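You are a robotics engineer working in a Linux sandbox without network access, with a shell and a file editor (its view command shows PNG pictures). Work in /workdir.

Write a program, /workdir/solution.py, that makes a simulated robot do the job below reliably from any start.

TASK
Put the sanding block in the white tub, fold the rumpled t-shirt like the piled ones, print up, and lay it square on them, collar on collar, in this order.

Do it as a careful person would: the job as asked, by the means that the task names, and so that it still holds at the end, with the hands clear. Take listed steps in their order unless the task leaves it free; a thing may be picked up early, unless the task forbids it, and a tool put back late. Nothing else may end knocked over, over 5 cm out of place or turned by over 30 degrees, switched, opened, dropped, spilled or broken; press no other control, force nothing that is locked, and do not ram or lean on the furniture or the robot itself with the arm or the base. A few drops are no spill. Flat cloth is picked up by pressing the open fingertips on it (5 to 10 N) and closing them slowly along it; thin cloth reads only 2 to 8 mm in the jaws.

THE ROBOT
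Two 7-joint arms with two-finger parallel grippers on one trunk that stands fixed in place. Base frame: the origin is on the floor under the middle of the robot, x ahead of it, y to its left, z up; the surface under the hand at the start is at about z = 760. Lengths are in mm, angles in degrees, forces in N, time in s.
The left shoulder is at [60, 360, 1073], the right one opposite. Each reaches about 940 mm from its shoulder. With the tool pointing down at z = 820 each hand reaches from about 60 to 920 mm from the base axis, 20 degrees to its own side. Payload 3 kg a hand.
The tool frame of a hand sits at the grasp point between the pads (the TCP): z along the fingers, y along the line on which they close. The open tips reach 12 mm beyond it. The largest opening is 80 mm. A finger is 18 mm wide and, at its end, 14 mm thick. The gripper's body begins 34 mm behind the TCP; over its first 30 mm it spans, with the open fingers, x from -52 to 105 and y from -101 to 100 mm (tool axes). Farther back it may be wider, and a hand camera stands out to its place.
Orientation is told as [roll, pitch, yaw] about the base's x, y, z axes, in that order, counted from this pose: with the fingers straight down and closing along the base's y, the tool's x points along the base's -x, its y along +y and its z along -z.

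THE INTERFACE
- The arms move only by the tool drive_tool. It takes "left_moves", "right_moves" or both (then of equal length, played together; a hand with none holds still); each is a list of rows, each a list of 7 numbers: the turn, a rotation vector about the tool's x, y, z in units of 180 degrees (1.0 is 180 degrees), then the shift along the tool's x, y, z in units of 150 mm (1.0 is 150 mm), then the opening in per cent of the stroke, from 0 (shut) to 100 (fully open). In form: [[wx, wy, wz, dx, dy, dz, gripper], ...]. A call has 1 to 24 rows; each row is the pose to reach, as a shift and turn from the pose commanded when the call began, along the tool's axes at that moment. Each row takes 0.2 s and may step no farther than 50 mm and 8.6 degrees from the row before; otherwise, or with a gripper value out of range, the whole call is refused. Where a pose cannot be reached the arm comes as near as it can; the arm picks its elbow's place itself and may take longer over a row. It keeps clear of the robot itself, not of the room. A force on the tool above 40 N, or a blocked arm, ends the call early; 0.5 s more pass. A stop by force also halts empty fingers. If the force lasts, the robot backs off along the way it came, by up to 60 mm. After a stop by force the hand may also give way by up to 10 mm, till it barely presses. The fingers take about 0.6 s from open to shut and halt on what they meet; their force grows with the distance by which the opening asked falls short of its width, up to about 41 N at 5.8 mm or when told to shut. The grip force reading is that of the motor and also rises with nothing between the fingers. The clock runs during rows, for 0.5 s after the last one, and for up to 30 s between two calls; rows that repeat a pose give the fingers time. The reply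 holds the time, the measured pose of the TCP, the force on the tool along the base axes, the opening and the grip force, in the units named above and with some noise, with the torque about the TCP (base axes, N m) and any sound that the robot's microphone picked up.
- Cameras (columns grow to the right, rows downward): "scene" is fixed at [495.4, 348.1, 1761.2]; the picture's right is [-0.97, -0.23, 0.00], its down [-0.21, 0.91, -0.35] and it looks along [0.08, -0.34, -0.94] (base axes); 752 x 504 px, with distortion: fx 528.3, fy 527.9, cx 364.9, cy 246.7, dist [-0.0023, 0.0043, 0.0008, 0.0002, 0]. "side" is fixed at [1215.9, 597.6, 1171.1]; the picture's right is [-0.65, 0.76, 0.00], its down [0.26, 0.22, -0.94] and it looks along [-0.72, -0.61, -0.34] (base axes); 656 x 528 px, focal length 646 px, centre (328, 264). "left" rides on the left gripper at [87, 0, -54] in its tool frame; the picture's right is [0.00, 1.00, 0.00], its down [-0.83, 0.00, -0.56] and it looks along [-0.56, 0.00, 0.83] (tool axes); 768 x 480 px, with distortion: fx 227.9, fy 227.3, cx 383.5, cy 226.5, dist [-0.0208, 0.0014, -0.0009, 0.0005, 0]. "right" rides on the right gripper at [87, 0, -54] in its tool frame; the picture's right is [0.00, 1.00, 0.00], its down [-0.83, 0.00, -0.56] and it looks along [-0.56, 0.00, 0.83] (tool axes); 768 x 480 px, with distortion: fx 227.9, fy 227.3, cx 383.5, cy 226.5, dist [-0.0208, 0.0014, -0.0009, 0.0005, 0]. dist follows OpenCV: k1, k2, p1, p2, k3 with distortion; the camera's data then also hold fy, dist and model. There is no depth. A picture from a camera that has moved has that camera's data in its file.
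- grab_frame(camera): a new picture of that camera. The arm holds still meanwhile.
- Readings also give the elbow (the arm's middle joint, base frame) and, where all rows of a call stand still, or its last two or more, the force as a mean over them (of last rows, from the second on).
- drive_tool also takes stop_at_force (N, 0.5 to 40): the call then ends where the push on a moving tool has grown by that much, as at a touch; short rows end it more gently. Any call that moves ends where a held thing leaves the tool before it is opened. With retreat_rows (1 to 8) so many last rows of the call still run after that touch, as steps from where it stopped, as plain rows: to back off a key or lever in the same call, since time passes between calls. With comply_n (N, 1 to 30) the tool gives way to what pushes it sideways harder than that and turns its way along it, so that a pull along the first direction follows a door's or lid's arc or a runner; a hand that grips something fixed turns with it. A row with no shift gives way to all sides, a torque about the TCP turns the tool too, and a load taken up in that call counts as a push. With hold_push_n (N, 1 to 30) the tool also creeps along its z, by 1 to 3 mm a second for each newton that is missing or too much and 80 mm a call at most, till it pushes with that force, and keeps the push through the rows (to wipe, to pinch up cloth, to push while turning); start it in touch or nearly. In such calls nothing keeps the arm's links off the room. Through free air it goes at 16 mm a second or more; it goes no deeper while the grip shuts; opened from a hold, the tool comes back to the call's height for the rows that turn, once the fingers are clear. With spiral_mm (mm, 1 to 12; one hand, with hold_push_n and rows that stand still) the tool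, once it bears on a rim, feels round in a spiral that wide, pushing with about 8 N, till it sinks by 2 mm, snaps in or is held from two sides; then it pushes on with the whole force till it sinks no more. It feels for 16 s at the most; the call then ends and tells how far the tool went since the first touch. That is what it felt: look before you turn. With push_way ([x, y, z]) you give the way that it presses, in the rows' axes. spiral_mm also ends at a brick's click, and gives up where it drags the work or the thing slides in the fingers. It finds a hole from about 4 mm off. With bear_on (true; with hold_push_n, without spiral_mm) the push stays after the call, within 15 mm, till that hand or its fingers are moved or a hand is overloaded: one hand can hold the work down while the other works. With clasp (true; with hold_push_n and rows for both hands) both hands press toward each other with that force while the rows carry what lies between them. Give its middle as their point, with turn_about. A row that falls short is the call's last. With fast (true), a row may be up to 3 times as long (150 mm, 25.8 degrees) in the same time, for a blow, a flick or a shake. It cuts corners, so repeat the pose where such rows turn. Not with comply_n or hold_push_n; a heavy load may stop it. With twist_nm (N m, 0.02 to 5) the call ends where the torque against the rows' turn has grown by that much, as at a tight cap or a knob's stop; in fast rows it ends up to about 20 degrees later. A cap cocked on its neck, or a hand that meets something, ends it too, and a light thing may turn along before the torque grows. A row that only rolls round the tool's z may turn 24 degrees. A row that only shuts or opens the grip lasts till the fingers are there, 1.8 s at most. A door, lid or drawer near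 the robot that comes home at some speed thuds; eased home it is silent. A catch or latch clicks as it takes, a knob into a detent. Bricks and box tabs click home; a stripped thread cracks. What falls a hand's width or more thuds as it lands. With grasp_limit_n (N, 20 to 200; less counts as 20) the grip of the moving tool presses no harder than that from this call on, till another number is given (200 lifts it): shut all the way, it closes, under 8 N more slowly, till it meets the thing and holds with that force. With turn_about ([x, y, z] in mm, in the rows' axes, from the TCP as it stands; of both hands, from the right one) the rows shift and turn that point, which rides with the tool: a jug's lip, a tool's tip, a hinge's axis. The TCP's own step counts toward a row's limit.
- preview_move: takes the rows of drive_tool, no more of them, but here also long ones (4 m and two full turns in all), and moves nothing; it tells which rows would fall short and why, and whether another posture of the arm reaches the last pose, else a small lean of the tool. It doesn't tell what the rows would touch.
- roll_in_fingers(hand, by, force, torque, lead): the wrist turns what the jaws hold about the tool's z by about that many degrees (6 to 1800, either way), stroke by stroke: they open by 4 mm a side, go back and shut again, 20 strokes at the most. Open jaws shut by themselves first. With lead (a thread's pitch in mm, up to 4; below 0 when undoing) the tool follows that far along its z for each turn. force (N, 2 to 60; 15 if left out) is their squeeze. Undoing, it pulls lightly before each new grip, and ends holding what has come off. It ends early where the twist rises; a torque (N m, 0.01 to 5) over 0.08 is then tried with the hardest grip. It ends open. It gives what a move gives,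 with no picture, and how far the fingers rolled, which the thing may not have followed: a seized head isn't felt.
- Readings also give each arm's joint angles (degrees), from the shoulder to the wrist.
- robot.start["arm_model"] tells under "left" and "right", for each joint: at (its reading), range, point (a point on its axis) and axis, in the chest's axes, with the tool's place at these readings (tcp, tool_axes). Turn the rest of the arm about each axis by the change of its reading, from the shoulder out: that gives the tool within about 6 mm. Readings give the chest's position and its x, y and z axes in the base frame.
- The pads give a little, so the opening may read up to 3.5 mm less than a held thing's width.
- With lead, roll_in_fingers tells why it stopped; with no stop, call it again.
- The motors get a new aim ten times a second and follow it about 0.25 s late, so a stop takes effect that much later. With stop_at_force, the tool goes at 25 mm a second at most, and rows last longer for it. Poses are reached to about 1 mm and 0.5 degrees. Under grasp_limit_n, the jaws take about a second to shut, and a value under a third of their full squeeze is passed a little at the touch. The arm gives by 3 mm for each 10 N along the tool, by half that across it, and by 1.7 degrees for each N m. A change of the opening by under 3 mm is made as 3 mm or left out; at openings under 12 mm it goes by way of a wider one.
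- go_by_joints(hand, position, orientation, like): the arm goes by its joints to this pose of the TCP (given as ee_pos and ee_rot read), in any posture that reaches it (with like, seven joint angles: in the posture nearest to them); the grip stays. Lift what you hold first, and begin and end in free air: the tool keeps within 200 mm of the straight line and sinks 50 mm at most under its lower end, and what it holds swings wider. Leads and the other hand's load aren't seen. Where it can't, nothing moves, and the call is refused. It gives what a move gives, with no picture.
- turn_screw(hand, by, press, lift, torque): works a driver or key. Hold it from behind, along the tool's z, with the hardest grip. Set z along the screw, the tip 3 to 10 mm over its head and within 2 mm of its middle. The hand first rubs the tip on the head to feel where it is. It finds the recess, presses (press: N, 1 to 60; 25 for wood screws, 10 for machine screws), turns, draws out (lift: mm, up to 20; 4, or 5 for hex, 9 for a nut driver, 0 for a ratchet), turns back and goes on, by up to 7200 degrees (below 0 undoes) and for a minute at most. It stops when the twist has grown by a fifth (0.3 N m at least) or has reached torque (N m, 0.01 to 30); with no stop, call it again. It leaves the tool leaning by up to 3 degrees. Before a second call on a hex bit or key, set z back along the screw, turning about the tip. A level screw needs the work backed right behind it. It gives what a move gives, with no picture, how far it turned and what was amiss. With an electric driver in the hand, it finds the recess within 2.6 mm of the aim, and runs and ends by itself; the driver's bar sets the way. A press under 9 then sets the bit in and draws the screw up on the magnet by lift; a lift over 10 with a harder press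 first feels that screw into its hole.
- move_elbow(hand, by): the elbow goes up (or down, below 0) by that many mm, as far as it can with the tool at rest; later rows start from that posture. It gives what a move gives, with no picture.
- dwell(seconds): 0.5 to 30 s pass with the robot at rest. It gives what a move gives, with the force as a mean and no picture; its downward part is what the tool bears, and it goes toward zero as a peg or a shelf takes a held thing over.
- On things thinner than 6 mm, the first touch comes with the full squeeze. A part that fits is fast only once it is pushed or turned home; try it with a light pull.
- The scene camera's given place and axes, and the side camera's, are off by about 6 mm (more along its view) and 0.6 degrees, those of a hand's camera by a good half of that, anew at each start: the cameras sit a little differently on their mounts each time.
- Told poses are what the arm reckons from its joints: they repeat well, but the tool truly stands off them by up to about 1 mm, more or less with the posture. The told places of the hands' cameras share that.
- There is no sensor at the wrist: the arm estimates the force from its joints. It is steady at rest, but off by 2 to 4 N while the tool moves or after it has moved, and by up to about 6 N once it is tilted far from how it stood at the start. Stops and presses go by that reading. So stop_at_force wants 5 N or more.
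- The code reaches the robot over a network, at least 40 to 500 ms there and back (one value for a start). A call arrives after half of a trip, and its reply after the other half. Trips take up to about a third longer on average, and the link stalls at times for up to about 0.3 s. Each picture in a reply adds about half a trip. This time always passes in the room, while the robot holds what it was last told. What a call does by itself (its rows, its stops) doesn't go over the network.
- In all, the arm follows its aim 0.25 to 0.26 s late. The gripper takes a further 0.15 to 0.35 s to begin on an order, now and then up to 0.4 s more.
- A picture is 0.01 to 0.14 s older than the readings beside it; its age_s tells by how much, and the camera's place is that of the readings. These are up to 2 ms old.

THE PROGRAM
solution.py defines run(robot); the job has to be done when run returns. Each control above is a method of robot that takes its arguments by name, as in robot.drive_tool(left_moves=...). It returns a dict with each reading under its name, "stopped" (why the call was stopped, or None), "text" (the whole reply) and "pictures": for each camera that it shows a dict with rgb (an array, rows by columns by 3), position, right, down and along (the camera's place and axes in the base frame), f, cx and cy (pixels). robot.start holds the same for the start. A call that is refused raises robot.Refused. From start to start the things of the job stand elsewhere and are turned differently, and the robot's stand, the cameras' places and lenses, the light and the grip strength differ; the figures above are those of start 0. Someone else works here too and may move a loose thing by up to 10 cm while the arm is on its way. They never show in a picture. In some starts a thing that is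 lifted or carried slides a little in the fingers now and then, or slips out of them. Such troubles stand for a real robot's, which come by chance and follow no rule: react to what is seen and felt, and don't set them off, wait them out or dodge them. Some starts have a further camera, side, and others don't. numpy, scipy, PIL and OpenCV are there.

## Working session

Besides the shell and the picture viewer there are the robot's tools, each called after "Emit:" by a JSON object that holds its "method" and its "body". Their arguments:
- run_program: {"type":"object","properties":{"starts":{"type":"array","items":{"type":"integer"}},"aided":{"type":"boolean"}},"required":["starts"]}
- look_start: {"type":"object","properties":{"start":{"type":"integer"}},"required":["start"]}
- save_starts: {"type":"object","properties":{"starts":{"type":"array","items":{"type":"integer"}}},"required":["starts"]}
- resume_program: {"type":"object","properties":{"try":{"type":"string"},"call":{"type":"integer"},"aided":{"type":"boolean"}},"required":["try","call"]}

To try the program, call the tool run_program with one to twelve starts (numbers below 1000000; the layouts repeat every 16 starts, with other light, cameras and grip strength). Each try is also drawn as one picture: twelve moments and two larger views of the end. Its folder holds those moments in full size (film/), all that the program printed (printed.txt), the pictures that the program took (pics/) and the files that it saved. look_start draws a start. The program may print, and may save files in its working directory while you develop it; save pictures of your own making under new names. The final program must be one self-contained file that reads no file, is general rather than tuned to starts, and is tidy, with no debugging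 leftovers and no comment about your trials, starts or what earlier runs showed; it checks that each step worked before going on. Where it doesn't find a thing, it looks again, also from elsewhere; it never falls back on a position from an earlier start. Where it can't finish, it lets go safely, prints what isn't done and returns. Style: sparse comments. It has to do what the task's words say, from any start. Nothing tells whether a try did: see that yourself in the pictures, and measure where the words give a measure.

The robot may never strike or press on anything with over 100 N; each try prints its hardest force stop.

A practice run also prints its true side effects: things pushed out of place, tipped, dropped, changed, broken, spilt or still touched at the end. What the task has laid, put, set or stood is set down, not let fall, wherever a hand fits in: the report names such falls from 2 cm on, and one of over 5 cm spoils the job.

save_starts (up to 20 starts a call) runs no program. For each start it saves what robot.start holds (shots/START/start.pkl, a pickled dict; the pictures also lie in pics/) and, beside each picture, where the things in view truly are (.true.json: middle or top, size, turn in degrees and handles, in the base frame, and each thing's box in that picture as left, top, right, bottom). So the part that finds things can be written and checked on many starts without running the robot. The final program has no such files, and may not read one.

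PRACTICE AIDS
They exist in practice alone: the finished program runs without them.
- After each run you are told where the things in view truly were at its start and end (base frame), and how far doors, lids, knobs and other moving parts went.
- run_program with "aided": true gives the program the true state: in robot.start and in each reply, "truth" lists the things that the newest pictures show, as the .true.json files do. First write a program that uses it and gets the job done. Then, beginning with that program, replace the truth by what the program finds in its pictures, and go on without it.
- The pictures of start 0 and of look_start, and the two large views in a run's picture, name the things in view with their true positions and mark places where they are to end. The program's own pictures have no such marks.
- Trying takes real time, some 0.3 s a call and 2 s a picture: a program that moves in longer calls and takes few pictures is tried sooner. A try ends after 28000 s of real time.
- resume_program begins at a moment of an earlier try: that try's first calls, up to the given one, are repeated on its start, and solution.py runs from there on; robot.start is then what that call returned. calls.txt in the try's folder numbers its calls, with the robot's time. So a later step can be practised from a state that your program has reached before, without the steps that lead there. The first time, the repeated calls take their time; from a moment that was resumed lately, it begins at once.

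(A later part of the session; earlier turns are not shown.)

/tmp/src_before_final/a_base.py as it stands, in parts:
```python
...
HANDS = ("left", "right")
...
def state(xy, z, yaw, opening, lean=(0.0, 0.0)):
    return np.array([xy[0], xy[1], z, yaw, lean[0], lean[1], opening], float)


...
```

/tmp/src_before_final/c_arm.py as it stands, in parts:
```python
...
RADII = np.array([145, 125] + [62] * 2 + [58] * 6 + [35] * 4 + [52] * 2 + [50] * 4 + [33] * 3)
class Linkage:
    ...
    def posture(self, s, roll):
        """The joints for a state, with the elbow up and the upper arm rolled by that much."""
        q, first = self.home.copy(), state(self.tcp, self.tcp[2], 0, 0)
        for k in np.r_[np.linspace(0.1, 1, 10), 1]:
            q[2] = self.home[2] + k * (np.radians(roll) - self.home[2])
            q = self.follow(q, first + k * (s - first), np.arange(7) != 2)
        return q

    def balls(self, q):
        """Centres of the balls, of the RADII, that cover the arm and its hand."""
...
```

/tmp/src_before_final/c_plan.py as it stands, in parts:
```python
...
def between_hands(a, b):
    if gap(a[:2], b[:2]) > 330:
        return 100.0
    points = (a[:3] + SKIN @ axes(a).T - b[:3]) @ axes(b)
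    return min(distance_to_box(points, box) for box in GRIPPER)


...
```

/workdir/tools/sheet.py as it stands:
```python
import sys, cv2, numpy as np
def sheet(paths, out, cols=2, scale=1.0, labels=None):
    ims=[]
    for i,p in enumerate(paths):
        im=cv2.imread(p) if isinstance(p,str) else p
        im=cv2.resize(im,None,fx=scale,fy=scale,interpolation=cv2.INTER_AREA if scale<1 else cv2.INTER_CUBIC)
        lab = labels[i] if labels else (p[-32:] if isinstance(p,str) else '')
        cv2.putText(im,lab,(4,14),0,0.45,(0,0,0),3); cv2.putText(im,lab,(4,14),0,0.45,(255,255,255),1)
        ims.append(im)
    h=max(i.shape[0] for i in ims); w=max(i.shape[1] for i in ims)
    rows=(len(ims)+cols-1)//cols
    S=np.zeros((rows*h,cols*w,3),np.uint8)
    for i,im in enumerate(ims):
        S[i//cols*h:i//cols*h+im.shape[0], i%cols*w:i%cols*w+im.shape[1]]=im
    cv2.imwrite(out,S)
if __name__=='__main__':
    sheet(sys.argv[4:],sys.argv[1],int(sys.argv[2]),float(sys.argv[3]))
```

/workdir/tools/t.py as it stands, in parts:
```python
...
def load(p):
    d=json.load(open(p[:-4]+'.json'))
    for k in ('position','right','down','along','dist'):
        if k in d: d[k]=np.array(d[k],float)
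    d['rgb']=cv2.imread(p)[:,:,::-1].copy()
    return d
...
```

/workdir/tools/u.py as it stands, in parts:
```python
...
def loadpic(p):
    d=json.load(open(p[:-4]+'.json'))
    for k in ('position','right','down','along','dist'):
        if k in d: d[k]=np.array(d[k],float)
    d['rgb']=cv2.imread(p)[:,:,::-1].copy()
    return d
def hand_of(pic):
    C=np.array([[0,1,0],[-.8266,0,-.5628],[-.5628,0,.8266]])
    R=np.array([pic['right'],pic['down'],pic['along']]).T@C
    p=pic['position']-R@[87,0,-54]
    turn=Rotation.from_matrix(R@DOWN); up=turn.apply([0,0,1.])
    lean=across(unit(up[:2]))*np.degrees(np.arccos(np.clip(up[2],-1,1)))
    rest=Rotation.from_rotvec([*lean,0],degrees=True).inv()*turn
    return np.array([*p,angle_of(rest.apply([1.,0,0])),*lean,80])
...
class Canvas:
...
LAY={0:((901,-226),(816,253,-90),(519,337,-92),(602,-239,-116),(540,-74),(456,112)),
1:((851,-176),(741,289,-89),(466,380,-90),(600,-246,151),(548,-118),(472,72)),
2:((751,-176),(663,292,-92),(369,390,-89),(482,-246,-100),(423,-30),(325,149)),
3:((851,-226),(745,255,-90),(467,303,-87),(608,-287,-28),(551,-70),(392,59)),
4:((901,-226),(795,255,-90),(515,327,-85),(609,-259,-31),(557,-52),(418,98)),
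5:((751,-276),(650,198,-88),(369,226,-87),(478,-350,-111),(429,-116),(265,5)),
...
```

View /workdir/view/a.png

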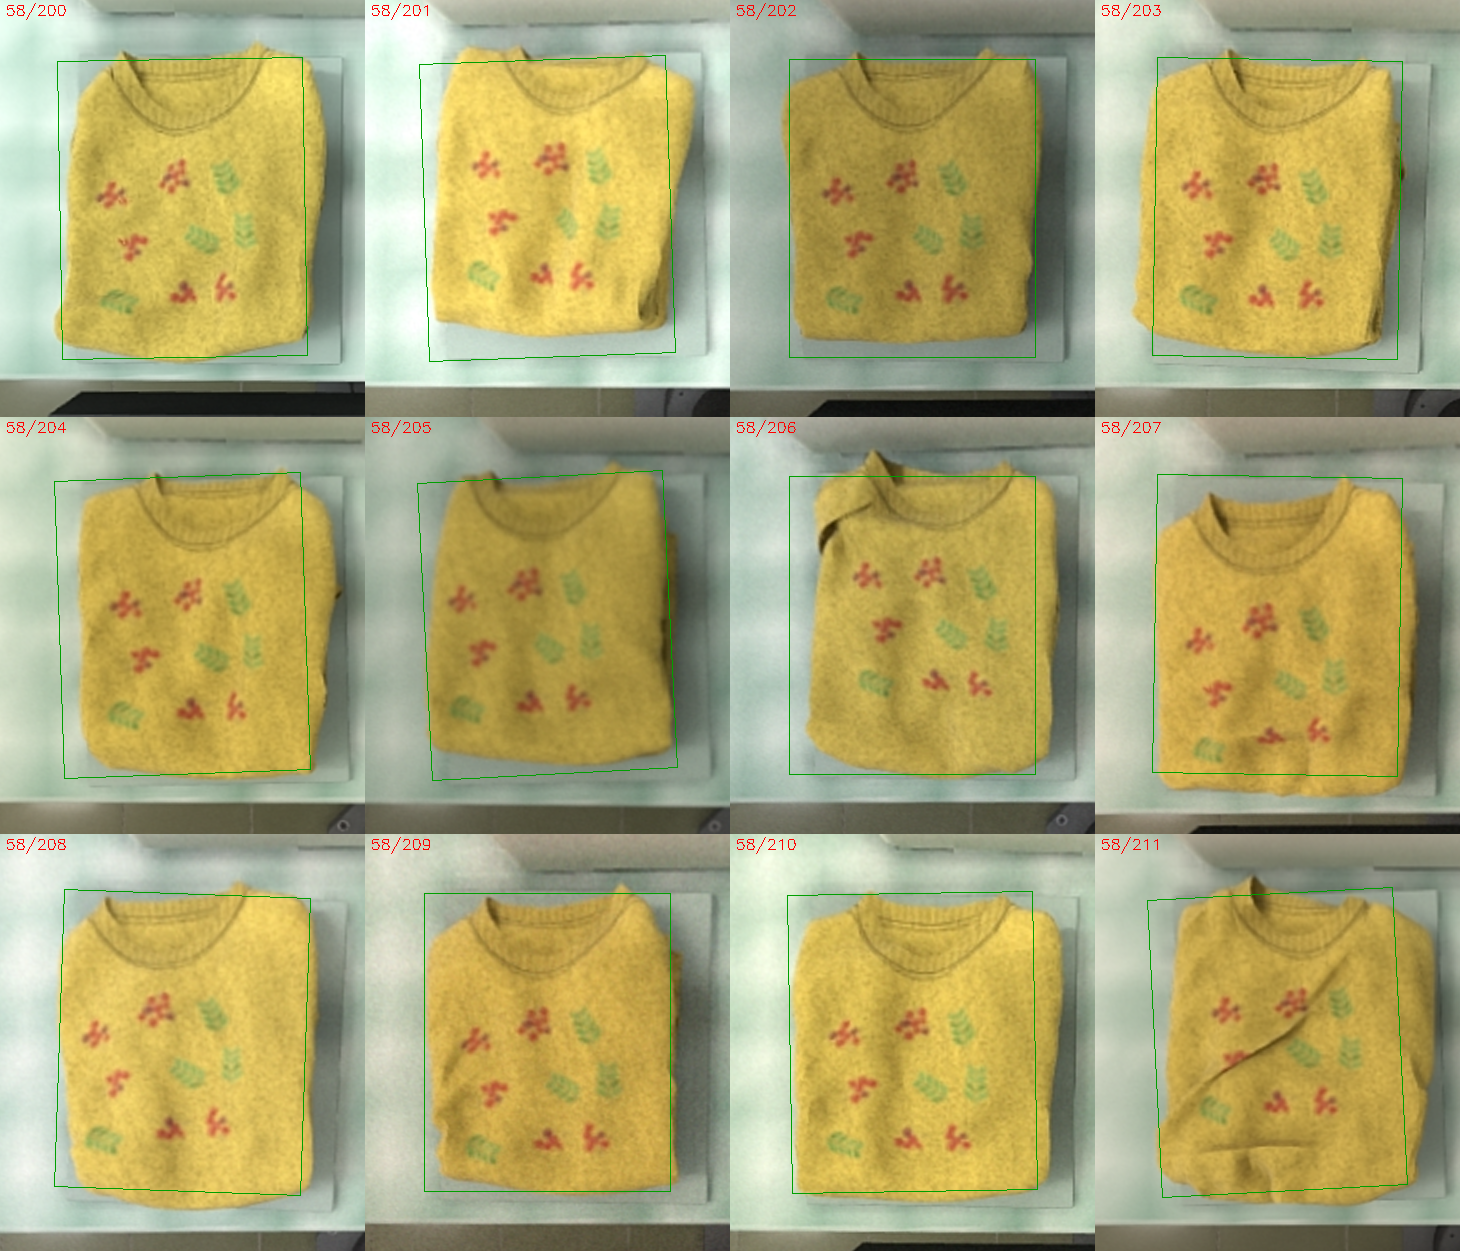

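```bash
cd /workdir; cat tools/lay.py; sed -n 60,110p runs/058_start206/calls.txt | cut -c1-110; grep -n -i "short" runs/058_start211/calls.txt | head
```

```text
# usage: lay.py RUN start[,start] [first [count]] : the overhead pictures of the table, with the true corners (hem red, sleeves blue, neck green)
exec(open('/workdir/tools/u.py').read())
os.path.exists("/workdir/view/a.png") and os.remove("/workdir/view/a.png")
first=int(sys.argv[3]) if len(sys.argv)>3 else 0; count=int(sys.argv[4]) if len(sys.argv)>4 else 99; R=[]
for st in sys.argv[2].split(','):
    d='/workdir/runs/%03d_start%s'%(int(sys.argv[1]),st)
    fs=[f for f in sorted(glob.glob(d+'/pics/*.png')) if ('left' in f or 'right' in f)]
    L=[]; now=0
    for n,kw,r in loadlog(d):
        now=r.get('time',now)
        if n=='grab_frame' and kw['camera']!='side': L.append({**r,'time':now})
    fs=fs[-len(L):]
    t0=min([float(t) for t in re.findall(r'\[(\d+)\] lay_out',open(d+'/dev.txt').read())]+[1e9])
    over=[(f,r) for f,r in zip(fs,L) if loadpic(f)['position'][2]>1090 and r['time']>t0-3][first:first+count]
    dx,dy=LAY[int(st)%16][0]
    for f,r in over:
        c=Canvas(loadpic(f),dx-590,dx-60,dy-200,dy+430,k=0.46,grid=0)
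        for t in r.get('truth',[]):
            if t['name']=='yellow t-shirt':
                P=np.array(t['own_corners']+[t['neck']])[:,:2]; c.dot(P[:2]); c.dot(P[2:4],(255,0,0)); c.dot(P[4:],(0,160,0))
        cv2.putText(c.im,'%s %.0fs'%(st,r['time']),(5,15),0,.5,(0,0,255),1); R.append(c.im)
per=min(len(R),5)
while len(R)%per: R.append(R[0]*0)
cv2.imwrite('/workdir/view/a.png',np.vstack([np.hstack(R[i:i+per]) for i in range(0,len(R),per)]))
60 107.8 s drive_tool
61 107.9 s grab_frame
62 108.3 s grab_frame
63 110.2 s drive_tool
64 116.4 s drive_tool
65 118.8 s drive_tool
66 123.4 s drive_tool
67 128.0 s drive_tool
68 129.2 s drive_tool
69 130.8 s drive_tool
70 132.1 s drive_tool
71 135.5 s drive_tool
72 136.3 s drive_tool
73 136.4 s grab_frame
74 140.9 s drive_tool
75 142.6 s drive_tool
76 142.7 s grab_frame
77 143.0 s grab_frame
78 144.6 s drive_tool
79 147.8 s drive_tool
80 150.6 s drive_tool
81 156.2 s drive_tool
82 158.3 s drive_tool
83 159.8 s drive_tool
84 163.1 s drive_tool
85 163.9 s drive_tool
86 164.0 s grab_frame
87 169.0 s drive_tool
88 171.3 s go_by_joints
89 172.9 s drive_tool
90 173.1 s grab_frame
91 173.3 s grab_frame
92 175.1 s drive_tool
93 181.3 s drive_tool
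94 185.2 s drive_tool
95 187.4 s drive_tool
96 189.0 s drive_tool
97 190.5 s drive_tool
98 195.6 s drive_tool
99 197.1 s drive_tool
100 197.3 s grab_frame
101 199.0 s dwell
102 199.9 s drive_tool
103 200.7 s drive_tool
104 200.8 s grab_frame
105 206.1 s drive_tool
106 208.8 s drive_tool
107 210.6 s drive_tool
108 210.7 s grab_frame
109 211.0 s grab_frame
110 212.7 s drive_tool
```

```bash
cd /workdir; cat > tools/over.py <<'EOF'
# usage: over.py RUN start [first [count [scale [per]]]] : overhead pictures (no log needed), labelled by file number
exec(open('/workdir/tools/u.py').read())
os.path.exists("/workdir/view/a.png") and os.remove("/workdir/view/a.png")
A=sys.argv+[None]*5
first=int(A[3] or 0); count=int(A[4] or 99); k=float(A[5] or .46); R=[]
for st in sys.argv[2].split(','):
    d='/workdir/runs/%03d_start%s'%(int(sys.argv[1]),st)
    fs=sorted([f for f in glob.glob(d+'/pics/*.png') if ('left' in f or 'right' in f)],key=lambda f:int(os.path.basename(f).split('_')[0]))
    over=[f for f in fs if json.load(open(f[:-4]+'.json'))['position'][2]>1090]
    print(st,len(over))
    dx,dy=LAY[int(st)%16][0]
    for i,f in list(enumerate(over))[first:][:count]:
        c=Canvas(loadpic(f),dx-590,dx-60,dy-200,dy+430,k=k,grid=0)
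        cv2.putText(c.im,'%s #%d %s'%(st,i,os.path.basename(f)[:-4]),(5,15),0,.5,(0,0,255),1); R.append(c.im)
per=min(len(R),int(A[6] or 5))
while len(R)%per: R.append(R[0]*0)
cv2.imwrite('/workdir/view/a.png',np.vstack([np.hstack(R[i:i+per]) for i in range(0,len(R),per)]))
EOF
python3 tools/over.py 58 206 6 15
```

```text
206 24
```

View /workdir/view/a.png

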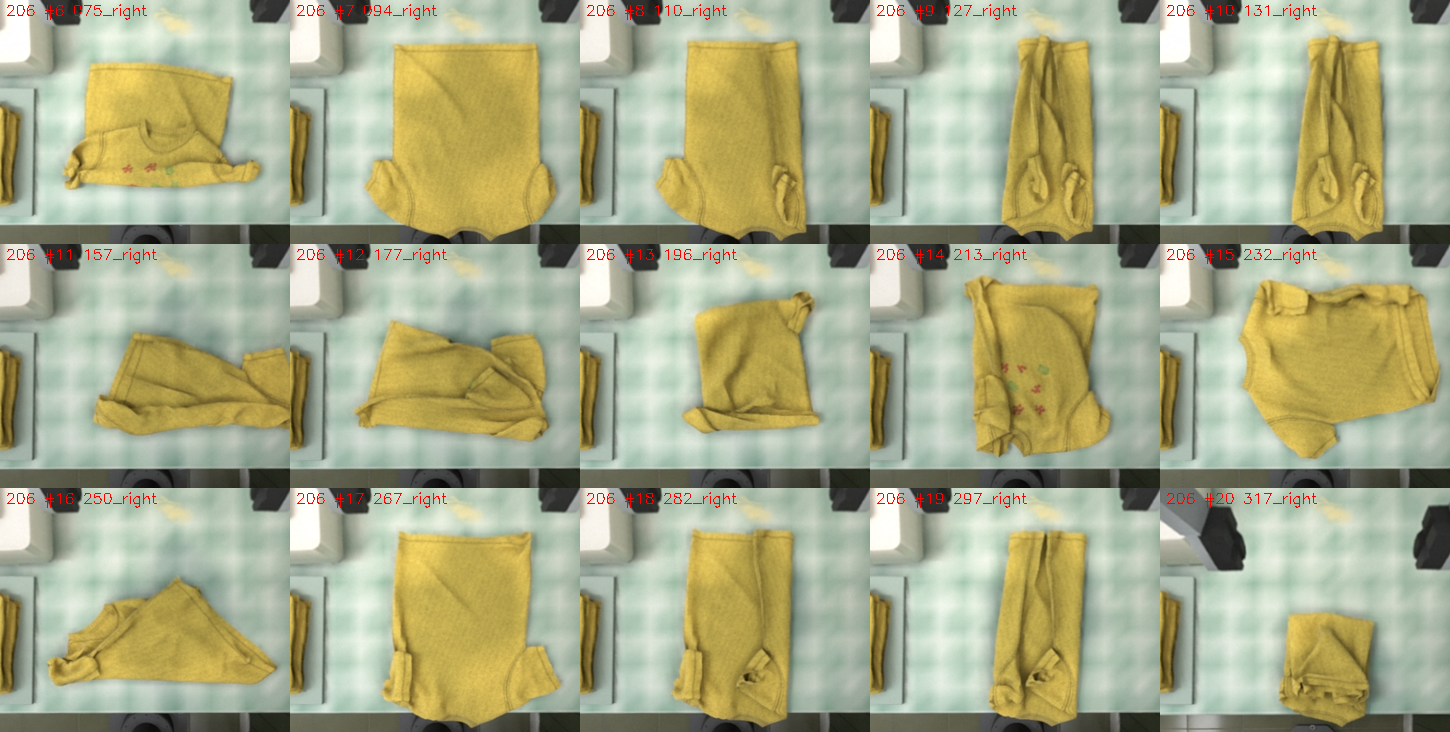

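```bash
cd /workdir; python3 tools/over.py 58 211 5 48 0.3 8
```

```text
211 53
```

View /workdir/view/a.png

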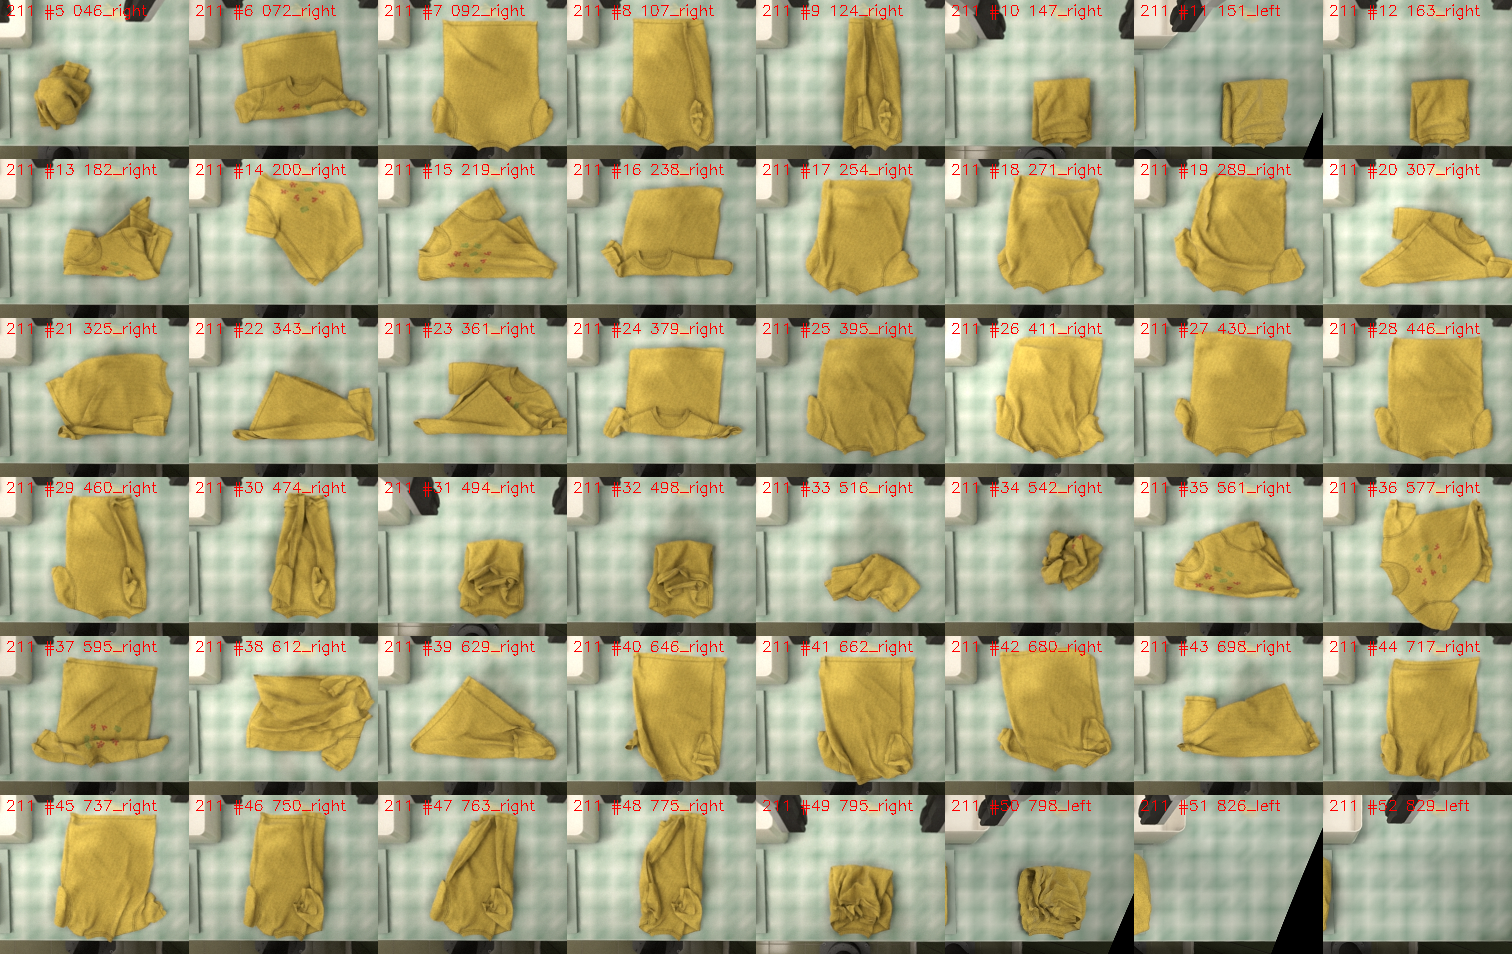

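```bash
cd /workdir; ls runs/058_start211/pics | grep png | awk -F_ '$1>=145 && $1<=165' | tr '\n' ' '; echo; sed -n 112,135p runs/058_start211/calls.txt | tr '\n' ';'; python3 - <<'EOF'
exec(open('/workdir/tools/u.py').read())
for f in sorted(glob.glob('runs/058_start211/pics/*.png')):
    n=int(os.path.basename(f)[:3])
    if 145<=n<=165: print(f[-13:], hand_of(loadpic(f)).round())
EOF
cat tools/run_stack.py
```

```text
147_right.png 151_left.png 154_left.png 155_right.png 163_right.png 
112 214.1 s drive_tool;113 215.5 s drive_tool;114 216.7 s drive_tool;115 219.3 s go_by_joints;116 222.5 s drive_tool;117 223.3 s drive_tool;118 223.4 s grab_frame;119 225.2 s drive_tool;120 226.0 s drive_tool;121 226.1 s grab_frame;122 230.1 s drive_tool;123 232.2 s drive_tool;124 232.4 s grab_frame;125 232.6 s grab_frame;126 234.3 s drive_tool;127 235.9 s dwell;128 237.5 s drive_tool;129 239.4 s go_by_joints;130 242.7 s drive_tool;131 243.4 s drive_tool;132 243.5 s grab_frame;133 247.9 s drive_tool;134 250.2 s drive_tool;135 250.3 s grab_frame;147_right.png [ 459. -175. 1120.    0.    0.   20.   80.]
/151_left.png [ 499.  292. 1100.   -0.   -0.   20.   80.]
/154_left.png [ 506. -116.  841.  -89.   -0.    5.   80.]
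155_right.png [ 517. -253.  843.   91.    0.    5.   80.]
163_right.png [ 564. -153. 1120.   -0.    0.   20.   80.]


@guarded
def run(robot):
    job = dev_job(robot, 0)
    job.stack(Frame(np.array([768, -153.]), 2))
    side(robot); tshirt(job)
```

```bash
cd /workdir; cat > solution.py <<'EOF'
def run(robot):
    print(robot.start["text"][:1800])
    robot.grab_frame(camera="scene")
EOF
```

```text
(no output)
```

Emit:
{"method": "resume_program", "body": {"try": "058_start211", "call": 126}}

```text
start 211: the program ran to its end; ended at 234 s after 1 calls; force stops 0; side effects: shirt is still touched; picture: runs/059_start211/film.png
truly, at the start (base frame, mm): sanding block middle [608.0, -287.0, 774.0], turned -28.0 degrees; shirt tub top [745.0, 255.0, 764.0], turned -90.0 degrees; yellow t-shirt middle [471.0, 6.0, 792.0], its own corners (two of the hem, then the upper outer ends) [[398.0, -26.0, 761.0], [463.0, 7.0, 761.0], [551.0, -70.0, 761.0], [392.0, 59.0, 761.0]], the middle of its top edge [557.0, 14.0, 765.0], 20% lying open; white tub middle [745.0, 255.0, 800.0], turned -90.0 degrees; folded yellow t-shirt middle [467.0, 303.0, 800.0], turned -87.0 degrees; drying box door middle [851.0, -226.0, 887.0], turned to 0.0 degrees (shut 0.0, open 110.0); folded yellow t-shirt middle [467.0, 296.0, 779.0], turned -90.0 degrees; shirt pile board middle [466.0, 298.0, 764.0], turned -88.0 degrees; paint cup middle [770.0, 450.0, 790.0], turned -90.0 degrees; drying box knob middle [844.0, -404.0, 840.0], turned to -35.0 degrees (shut -35.0, open 35.0); drying box plug middle [770.0, -598.0, 920.0], turned 180.0 degrees; bead jar lid middle [920.0, 460.0, 847.0], turned -90.0 degrees
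truly, at the end (base frame, mm): sanding block middle [770.0, 251.0, 778.0], turned 2.0 degrees; shirt tub top [745.0, 255.0, 764.0], turned -90.0 degrees; yellow t-shirt middle [425.0, -180.0, 773.0], its own corners (two of the hem, then the upper outer ends) [[318.0, -185.0, 765.0], [347.0, -224.0, 772.0], [428.0, -230.0, 770.0], [376.0, -149.0, 769.0]], the middle of its top edge [314.0, -173.0, 762.0], 28% lying open; drying box door middle [851.0, -226.0, 887.0], turned to 0.0 degrees (shut 0.0, open 110.0); drying box knob middle [844.0, -404.0, 840.0], turned to -35.0 degrees (shut -35.0, open 35.0); folded yellow t-shirt middle [467.0, 296.0, 779.0], turned -90.0 degrees; shirt pile board middle [466.0, 298.0, 764.0], turned -88.0 degrees; folded yellow t-shirt middle [467.0, 303.0, 800.0], turned -87.0 degrees; drying box cord middle [821.0, -540.0, 791.0]; white tub middle [745.0, 255.0, 800.0], turned -90.0 degrees; drying box plug middle [770.0, -598.0, 920.0], turned 180.0 degrees
truly, parts that move: drying box door turns from 0 (shut) to 110 (open) degrees: 0 at the start, 0 to 0 on the way, 0 at the end; drying box knob turns from -35 (shut) to 35 (open) degrees: -35 at the start, -35 to -35 on the way, -35 at the end; press screw turns from 0 (shut) to 1620 (open) degrees: 0 at the start, 0 to 0 on the way, 0 at the end; kitchen scale tare button slides from 0 (shut) to 2 (open) mm: -0 at the start, -0 to -0 on the way, -0 at the end; press ram slides from 0 (shut) to 36 (open) mm: 0 at the start, 0 to 0 on the way, 0 at the end; press plate slides from 0 (shut) to 14 (open) mm: -0 at the start, -0 to -0 on the way, -0 at the end; drying box fan turns from 0 (shut) to 360 (open) degrees: 0 at the start, 0 to 0 on the way, 0 at the end
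time: 234.3
left_ee_pos: [504.5, -112.6, 813.0]
left_ee_rot: [-4.8, 0.0, -88.8]
left_contact_force: [2.4, 2.3, 0.9]
left_wrist_torque: [-0.2, 0.09, 0.14]
left_width: 47.9
left_grasp_force: 0.1
left_joint angles: [14.5, 46.3, 35.4, 99.8, -29.8, 47.6, -25.6]
left_elbow: [314.0, 245.0, 1243.1]
left hand out of reach, approached as far as the arm can: row 3 (row 3: the arm would meet the other arm; short by 11.0 mm and 0.0 degrees)
right_ee_pos: [516.8, -250.8, 801.9]
right_ee_rot: [4.9, -0.2, 91.0]
right_contact_force: [-1.0, -0.4, -0.8]
right_wrist_torque: [0.16, -0.08, 0.03]
right_width: 47.9
right_grasp_force: 0.0
right_joint angles: [31.1, 20.4, -15.9, 138.9, 15.4, 26.9, -89.3]
right_elbow: [230.0, -284.1, 1342.1]
left joints allow a turn about the tool's z of: [200.0, -10.0]
right joints allow a turn about the tool's z of: [0.0, -170.0]
chest position: [-0.0, -0.2, 1073.2]
chest axes: [[1.0, 0.0, 0.0001], [0.0, 1.0, 0.0001], [-0.0001, -0.0001, 1.0]]
```

```bash
cd /workdir; cat tools/kin.py | head -30; cat > /tmp/q.py <<'EOF'
exec(open('/workdir/tools/u.py').read())
import pickle
st=pickle.load(open('/workdir/shots/3/start.pkl','rb'))
L={h:Linkage(st,h) for h in HANDS}
q={'left':np.radians([14.5, 46.3, 35.4, 99.8, -29.8, 47.6, -25.6]),'right':np.radians([31.1, 20.4, -15.9, 138.9, 15.4, 26.9, -89.3])}
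S={'left':state((504.5,-112.6),813,-89,48,(-0,5)),'right':state((516.8,-250.8),802,91,48,(0,5))}
def ap(q):
    l,r=(L[h].balls(q[h]) for h in HANDS)
    a=np.linalg.norm(l[:,None]-r[None],axis=2)-RADII-RADII[:,None]
    k=np.argsort(a.ravel())[:4]
    return [(round(a.ravel()[i]),*map(int,np.unravel_index(i,a.shape))) for i in k]
print(ap(q), between_hands(*S.values()))
for rl in (0,10,-10,22,35):
  for rr in (0,-16):
    print(rl,rr,ap({'left':L['left'].posture(S['left'],rl),'right':L['right'].posture(S['right'],rr)}))
EOF
python3 /tmp/q.py; grep -l "meet the other" -r runs/*/dev.txt; grep -h "meet the other" runs/*/dev.txt | cut -c1-260
```

```text
import pickle, numpy as np, cv2
from scipy.spatial.transform import Rotation as R
np.set_printoptions(suppress=True,linewidth=200)
DOWN=np.diag([-1.,1,-1])
def loadlog(d):
    out=[]
    with open(d+'/log.pkl','rb') as f:
        while True:
            try: out.append(pickle.load(f))
            except EOFError: return out
class Arm:
    def __init__(s,m):
        s.q0=np.radians(m['at']); s.ax=np.array(m['axis']); s.ax/=np.linalg.norm(s.ax,axis=1)[:,None]; s.pt=np.array(m['point'])+[0,0,1073.]; s.tcp=np.array(m['tcp'])+[0,0,1073.]
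        s.T=R.from_matrix(np.array(m['tool_axes']).T).as_matrix(); s.rng=np.radians(m['range'])
    def fk(s,q):
        Rm=np.eye(3); t=np.zeros(3); A=[];P=[]
        for i in range(7):
            A.append(Rm@s.ax[i]); P.append(Rm@s.pt[i]+t)
            r=cv2.Rodrigues(s.ax[i]*(q[i]-s.q0[i]))[0]
            t=t+Rm@(s.pt[i]-r@s.pt[i]); Rm=Rm@r
        p=Rm@s.tcp+t; A=np.array(A);P=np.array(P)
        return p,Rm@s.T,A,P
    def jac(s,q):
        p,T,A,P=s.fk(q)
        return np.vstack([np.cross(A,p-P).T/1000,A.T]),p,T
    def step(s,q,p1,T1,W=np.ones(7)):
        for _ in range(3):
            J,p,T=s.jac(q)
            e=np.r_[(p1-p)/1000,R.from_matrix(T1@T.T).as_rotvec()]
            q=q+W*(J.T@np.linalg.solve((J*W)@J.T+1e-7*np.eye(6),e))
[(1, 17, 15), (5, 18, 15), (18, 19, 15), (20, 16, 15)] 28.4095310580865
0 0 [(19, 17, 15), (22, 18, 15), (33, 19, 15), (35, 16, 15)]
0 -16 [(1, 17, 15), (5, 18, 15), (18, 19, 15), (20, 16, 15)]
10 0 [(19, 17, 15), (22, 18, 15), (33, 19, 15), (35, 16, 15)]
10 -16 [(1, 17, 15), (5, 18, 15), (18, 19, 15), (20, 16, 15)]
-10 0 [(19, 17, 15), (22, 18, 15), (31, 14, 15), (33, 19, 15)]
-10 -16 [(1, 17, 15), (5, 18, 15), (15, 14, 15), (18, 19, 15)]
22 0 [(19, 17, 15), (22, 18, 15), (33, 19, 15), (35, 16, 15)]
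22 -16 [(1, 17, 15), (5, 18, 15), (18, 19, 15), (20, 16, 15)]
35 0 [(19, 17, 15), (22, 18, 15), (33, 19, 15), (35, 16, 15)]
35 -16 [(1, 17, 15), (5, 18, 15), (18, 19, 15), (20, 16, 15)]
runs/037_start6/dev.txt
runs/040_start37/dev.txt
runs/043_start37/dev.txt
runs/046_start53/dev.txt
runs/052_start47/dev.txt
runs/057_start15/dev.txt
runs/057_start2/dev.txt
{m5} SHORT [[367.0, -168.0, 910.0, 4.0, 0.0, -0.0, 72.0], [384.0, -415.0, 1130.0, -0.0, -0.0, -0.0, 80.0]] ['left hand out of reach, approached as far as the arm can: row 2 (row 2: the arm would meet the other arm; short by 13.0 mm and 0.0 degrees)']
SHORT [[277.0, -399.0, 910.0, 3.0, 0.0, 0.0, 28.0], [595.0, -350.0, 990.0, 3.0, 0.0, 0.0, 26.0]] ['left hand out of reach, approached as far as the arm can: row 17 (row 17: the arm would meet the other arm; short by 33.0 mm and 0.0 degrees)']
SHORT [[265.0, -393.0, 910.0, 5.0, 0.0, 0.0, 28.0], [595.0, -349.0, 990.0, 5.0, 0.0, 0.0, 26.0]] ['left hand out of reach, approached as far as the arm can: row 17 (row 17: the arm would meet the other arm; short by 33.0 mm and 0.0 degrees)']
{m20} {l 48>0} SHORT [[265.0, -393.0, 910.0, -10.0, 0.0, 0.0, 28.0], [595.0, -349.0, 990.0, 5.0, 0.0, 0.0, 26.0]] ['left hand out of reach, approached as far as the arm can: row 1 (row 1: the arm would meet the other arm; short by 8.0 mm and 2.0 degrees)']
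{l 86>0} SHORT [[265.0, -393.0, 910.0, 5.0, 0.0, 0.0, 28.0], [595.0, -349.0, 990.0, -10.0, 0.0, 0.0, 26.0]] ['left hand out of reach, approached as far as the arm can: row 1 (row 1: the arm would meet the other arm; short by 24.0 mm and 3.0 degrees)']
{l 86>0} SHORT [[265.0, -393.0, 910.0, 20.0, 0.0, 0.0, 28.0], [595.0, -349.0, 990.0, 5.0, 0.0, 0.0, 26.0]] ['left hand out of reach, approached as far as the arm can: row 1 (row 1: the arm would meet the other arm; short by 16.0 mm and 7.0 degrees)']
{m20} {l 82>0} {l 82>0} SHORT [[265.0, -393.0, 842.0, -10.0, 0.0, 0.0, 28.0], [595.0, -349.0, 842.0, 5.0, 0.0, 0.0, 26.0]] ['left hand out of reach, approached as far as the arm can: row 2 (row 2: the arm would meet the other arm; short by 17.0 mm and 0.0 degr
SHORT [[345.0, -170.0, 910.0, 5.0, 0.0, 0.0, 72.0], [389.0, -412.0, 1130.0, 0.0, 0.0, 0.0, 80.0]] ['left hand out of reach, approached as far as the arm can: row 2 (row 2: the arm would meet the other arm; short by 6.0 mm and 0.0 degrees)']
{m19} SHORT [[344.0, -170.0, 910.0, 5.0, 0.0, 0.0, 72.0], [389.0, -413.0, 1129.0, 0.0, 0.0, 0.0, 80.0]] ['left hand out of reach, approached as far as the arm can: row 1 (row 1: the arm would meet the other arm; short by 6.0 mm and 0.0 degrees)']
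SHORT [[344.0, -170.0, 910.0, 5.0, 0.0, 0.0, 72.0], [389.0, -413.0, 1130.0, 0.0, 0.0, 0.0, 80.0]] ['left hand out of reach, approached as far as the arm can: row 1 (row 1: the arm would meet the other arm; short by 6.0 mm and 0.0 degrees)']
SHORT [[344.0, -170.0, 910.0, 5.0, 0.0, 0.0, 72.0], [389.0, -413.0, 1130.0, 0.0, 0.0, 0.0, 80.0]] ['left hand out of reach, approached as far as the arm can: row 1 (row 1: the arm would meet the other arm; short by 6.0 mm and 0.0 degrees)']
SHORT [[344.0, -170.0, 910.0, 5.0, 0.0, 0.0, 72.0], [389.0, -413.0, 1130.0, 0.0, 0.0, 0.0, 80.0]] ['left hand out of reach, approached as far as the arm can: row 1 (row 1: the arm would meet the other arm; short by 6.0 mm and 0.0 degrees)']
{m19} SHORT [[344.0, -170.0, 910.0, 5.0, 0.0, 0.0, 72.0], [389.0, -413.0, 1130.0, 0.0, 0.0, 0.0, 80.0]] ['left hand out of reach, approached as far as the arm can: row 1 (row 1: the arm would meet the other arm; short by 6.0 mm and 0.0 degrees)']
SHORT [[344.0, -170.0, 910.0, 5.0, 0.0, 0.0, 72.0], [389.0, -413.0, 1130.0, 0.0, 0.0, 0.0, 80.0]] ['left hand out of reach, approached as far as the arm can: row 1 (row 1: the arm would meet the other arm; short by 6.0 mm and 0.0 degrees)']
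SHORT [[344.0, -170.0, 910.0, 5.0, 0.0, 0.0, 72.0], [389.0, -413.0, 1130.0, 0.0, 0.0, 0.0, 80.0]] ['left hand out of reach, approached as far as the arm can: row 1 (row 1: the arm would meet the other arm; short by 6.0 mm and 0.0 degrees)']
SHORT [[344.0, -170.0, 910.0, 5.0, 0.0, 0.0, 72.0], [389.0, -413.0, 1130.0, 0.0, 0.0, 0.0, 80.0]] ['left hand out of reach, approached as far as the arm can: row 1 (row 1: the arm would meet the other arm; short by 6.0 mm and 0.0 degrees)']
SHORT [[344.0, -170.0, 910.0, 5.0, 0.0, 0.0, 72.0], [389.0, -413.0, 1130.0, 0.0, 0.0, 0.0, 80.0]] ['left hand out of reach, approached as far as the arm can: row 1 (row 1: the arm would meet the other arm; short by 6.0 mm and 0.0 degrees)']
{m18} SHORT [[344.0, -170.0, 910.0, 5.0, 0.0, 0.0, 72.0], [389.0, -413.0, 1130.0, 0.0, 0.0, 0.0, 80.0]] ['left hand out of reach, approached as far as the arm can: row 1 (row 1: the arm would meet the other arm; short by 6.0 mm and 0.0 degrees)']
SHORT [[344.0, -170.0, 910.0, 5.0, 0.0, 0.0, 72.0], [389.0, -413.0, 1130.0, 0.0, 0.0, 0.0, 80.0]] ['left hand out of reach, approached as far as the arm can: row 1 (row 1: the arm would meet the other arm; short by 6.0 mm and 0.0 degrees)']
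{m10} SHORT [[280.0, -394.0, 910.0, -176.0, 0.0, 0.0, 28.0], [605.0, -349.0, 990.0, 4.0, 0.0, 0.0, 26.0]] ['left hand out of reach, approached as far as the arm can: row 4 (row 4: the arm would meet the other arm; short by 33.0 mm and 7.0 degrees)']
SHORT [[590.0, -39.0, 962.0, -56.0, 0.0, 0.0, 0.0], [364.0, 5.0, 962.0, 214.0, 0.0, 0.0, 0.0]] ['right hand out of reach, approached as far as the arm can: row 4 (row 4: the arm would meet the other arm; short by 21.0 mm and 0.0 degrees)']
SHORT [[573.0, -62.0, 962.0, -56.0, 0.0, 0.0, 0.0], [347.0, -20.0, 962.0, 214.0, 0.0, 0.0, 0.0]] ['right hand out of reach, approached as far as the arm can: row 4 (row 4: the arm would meet the other arm; short by 22.0 mm and 0.0 degrees)']
SHORT [[394.0, -192.0, 1230.0, 0.0, 0.0, 0.0, 0.0]] ['left hand out of reach, approached as far as the arm can: row 20 (row 20: the arm would meet the other arm; short by 22.0 mm and 0.0 degrees)']
SHORT [[394.0, -186.0, 1160.0, 0.0, 0.0, 0.0, 0.0]] ['left hand out of reach, approached as far as the arm can: row 18 (row 18: the arm would meet the other arm; short by 20.0 mm and 0.0 degrees)']
```

```bash
cd /workdir; ls runs/059_start211/pics; python3 -c "
import cv2,glob
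f=sorted(glob.glob('runs/059_start211/pics/*scene.png'))[-1]
im=cv2.imread(f); cv2.imwrite('view/a.png',cv2.resize(im[60:460,100:600],None,fx=1.8,fy=1.8))"
```

```text
158_scene.json
158_scene.png
```

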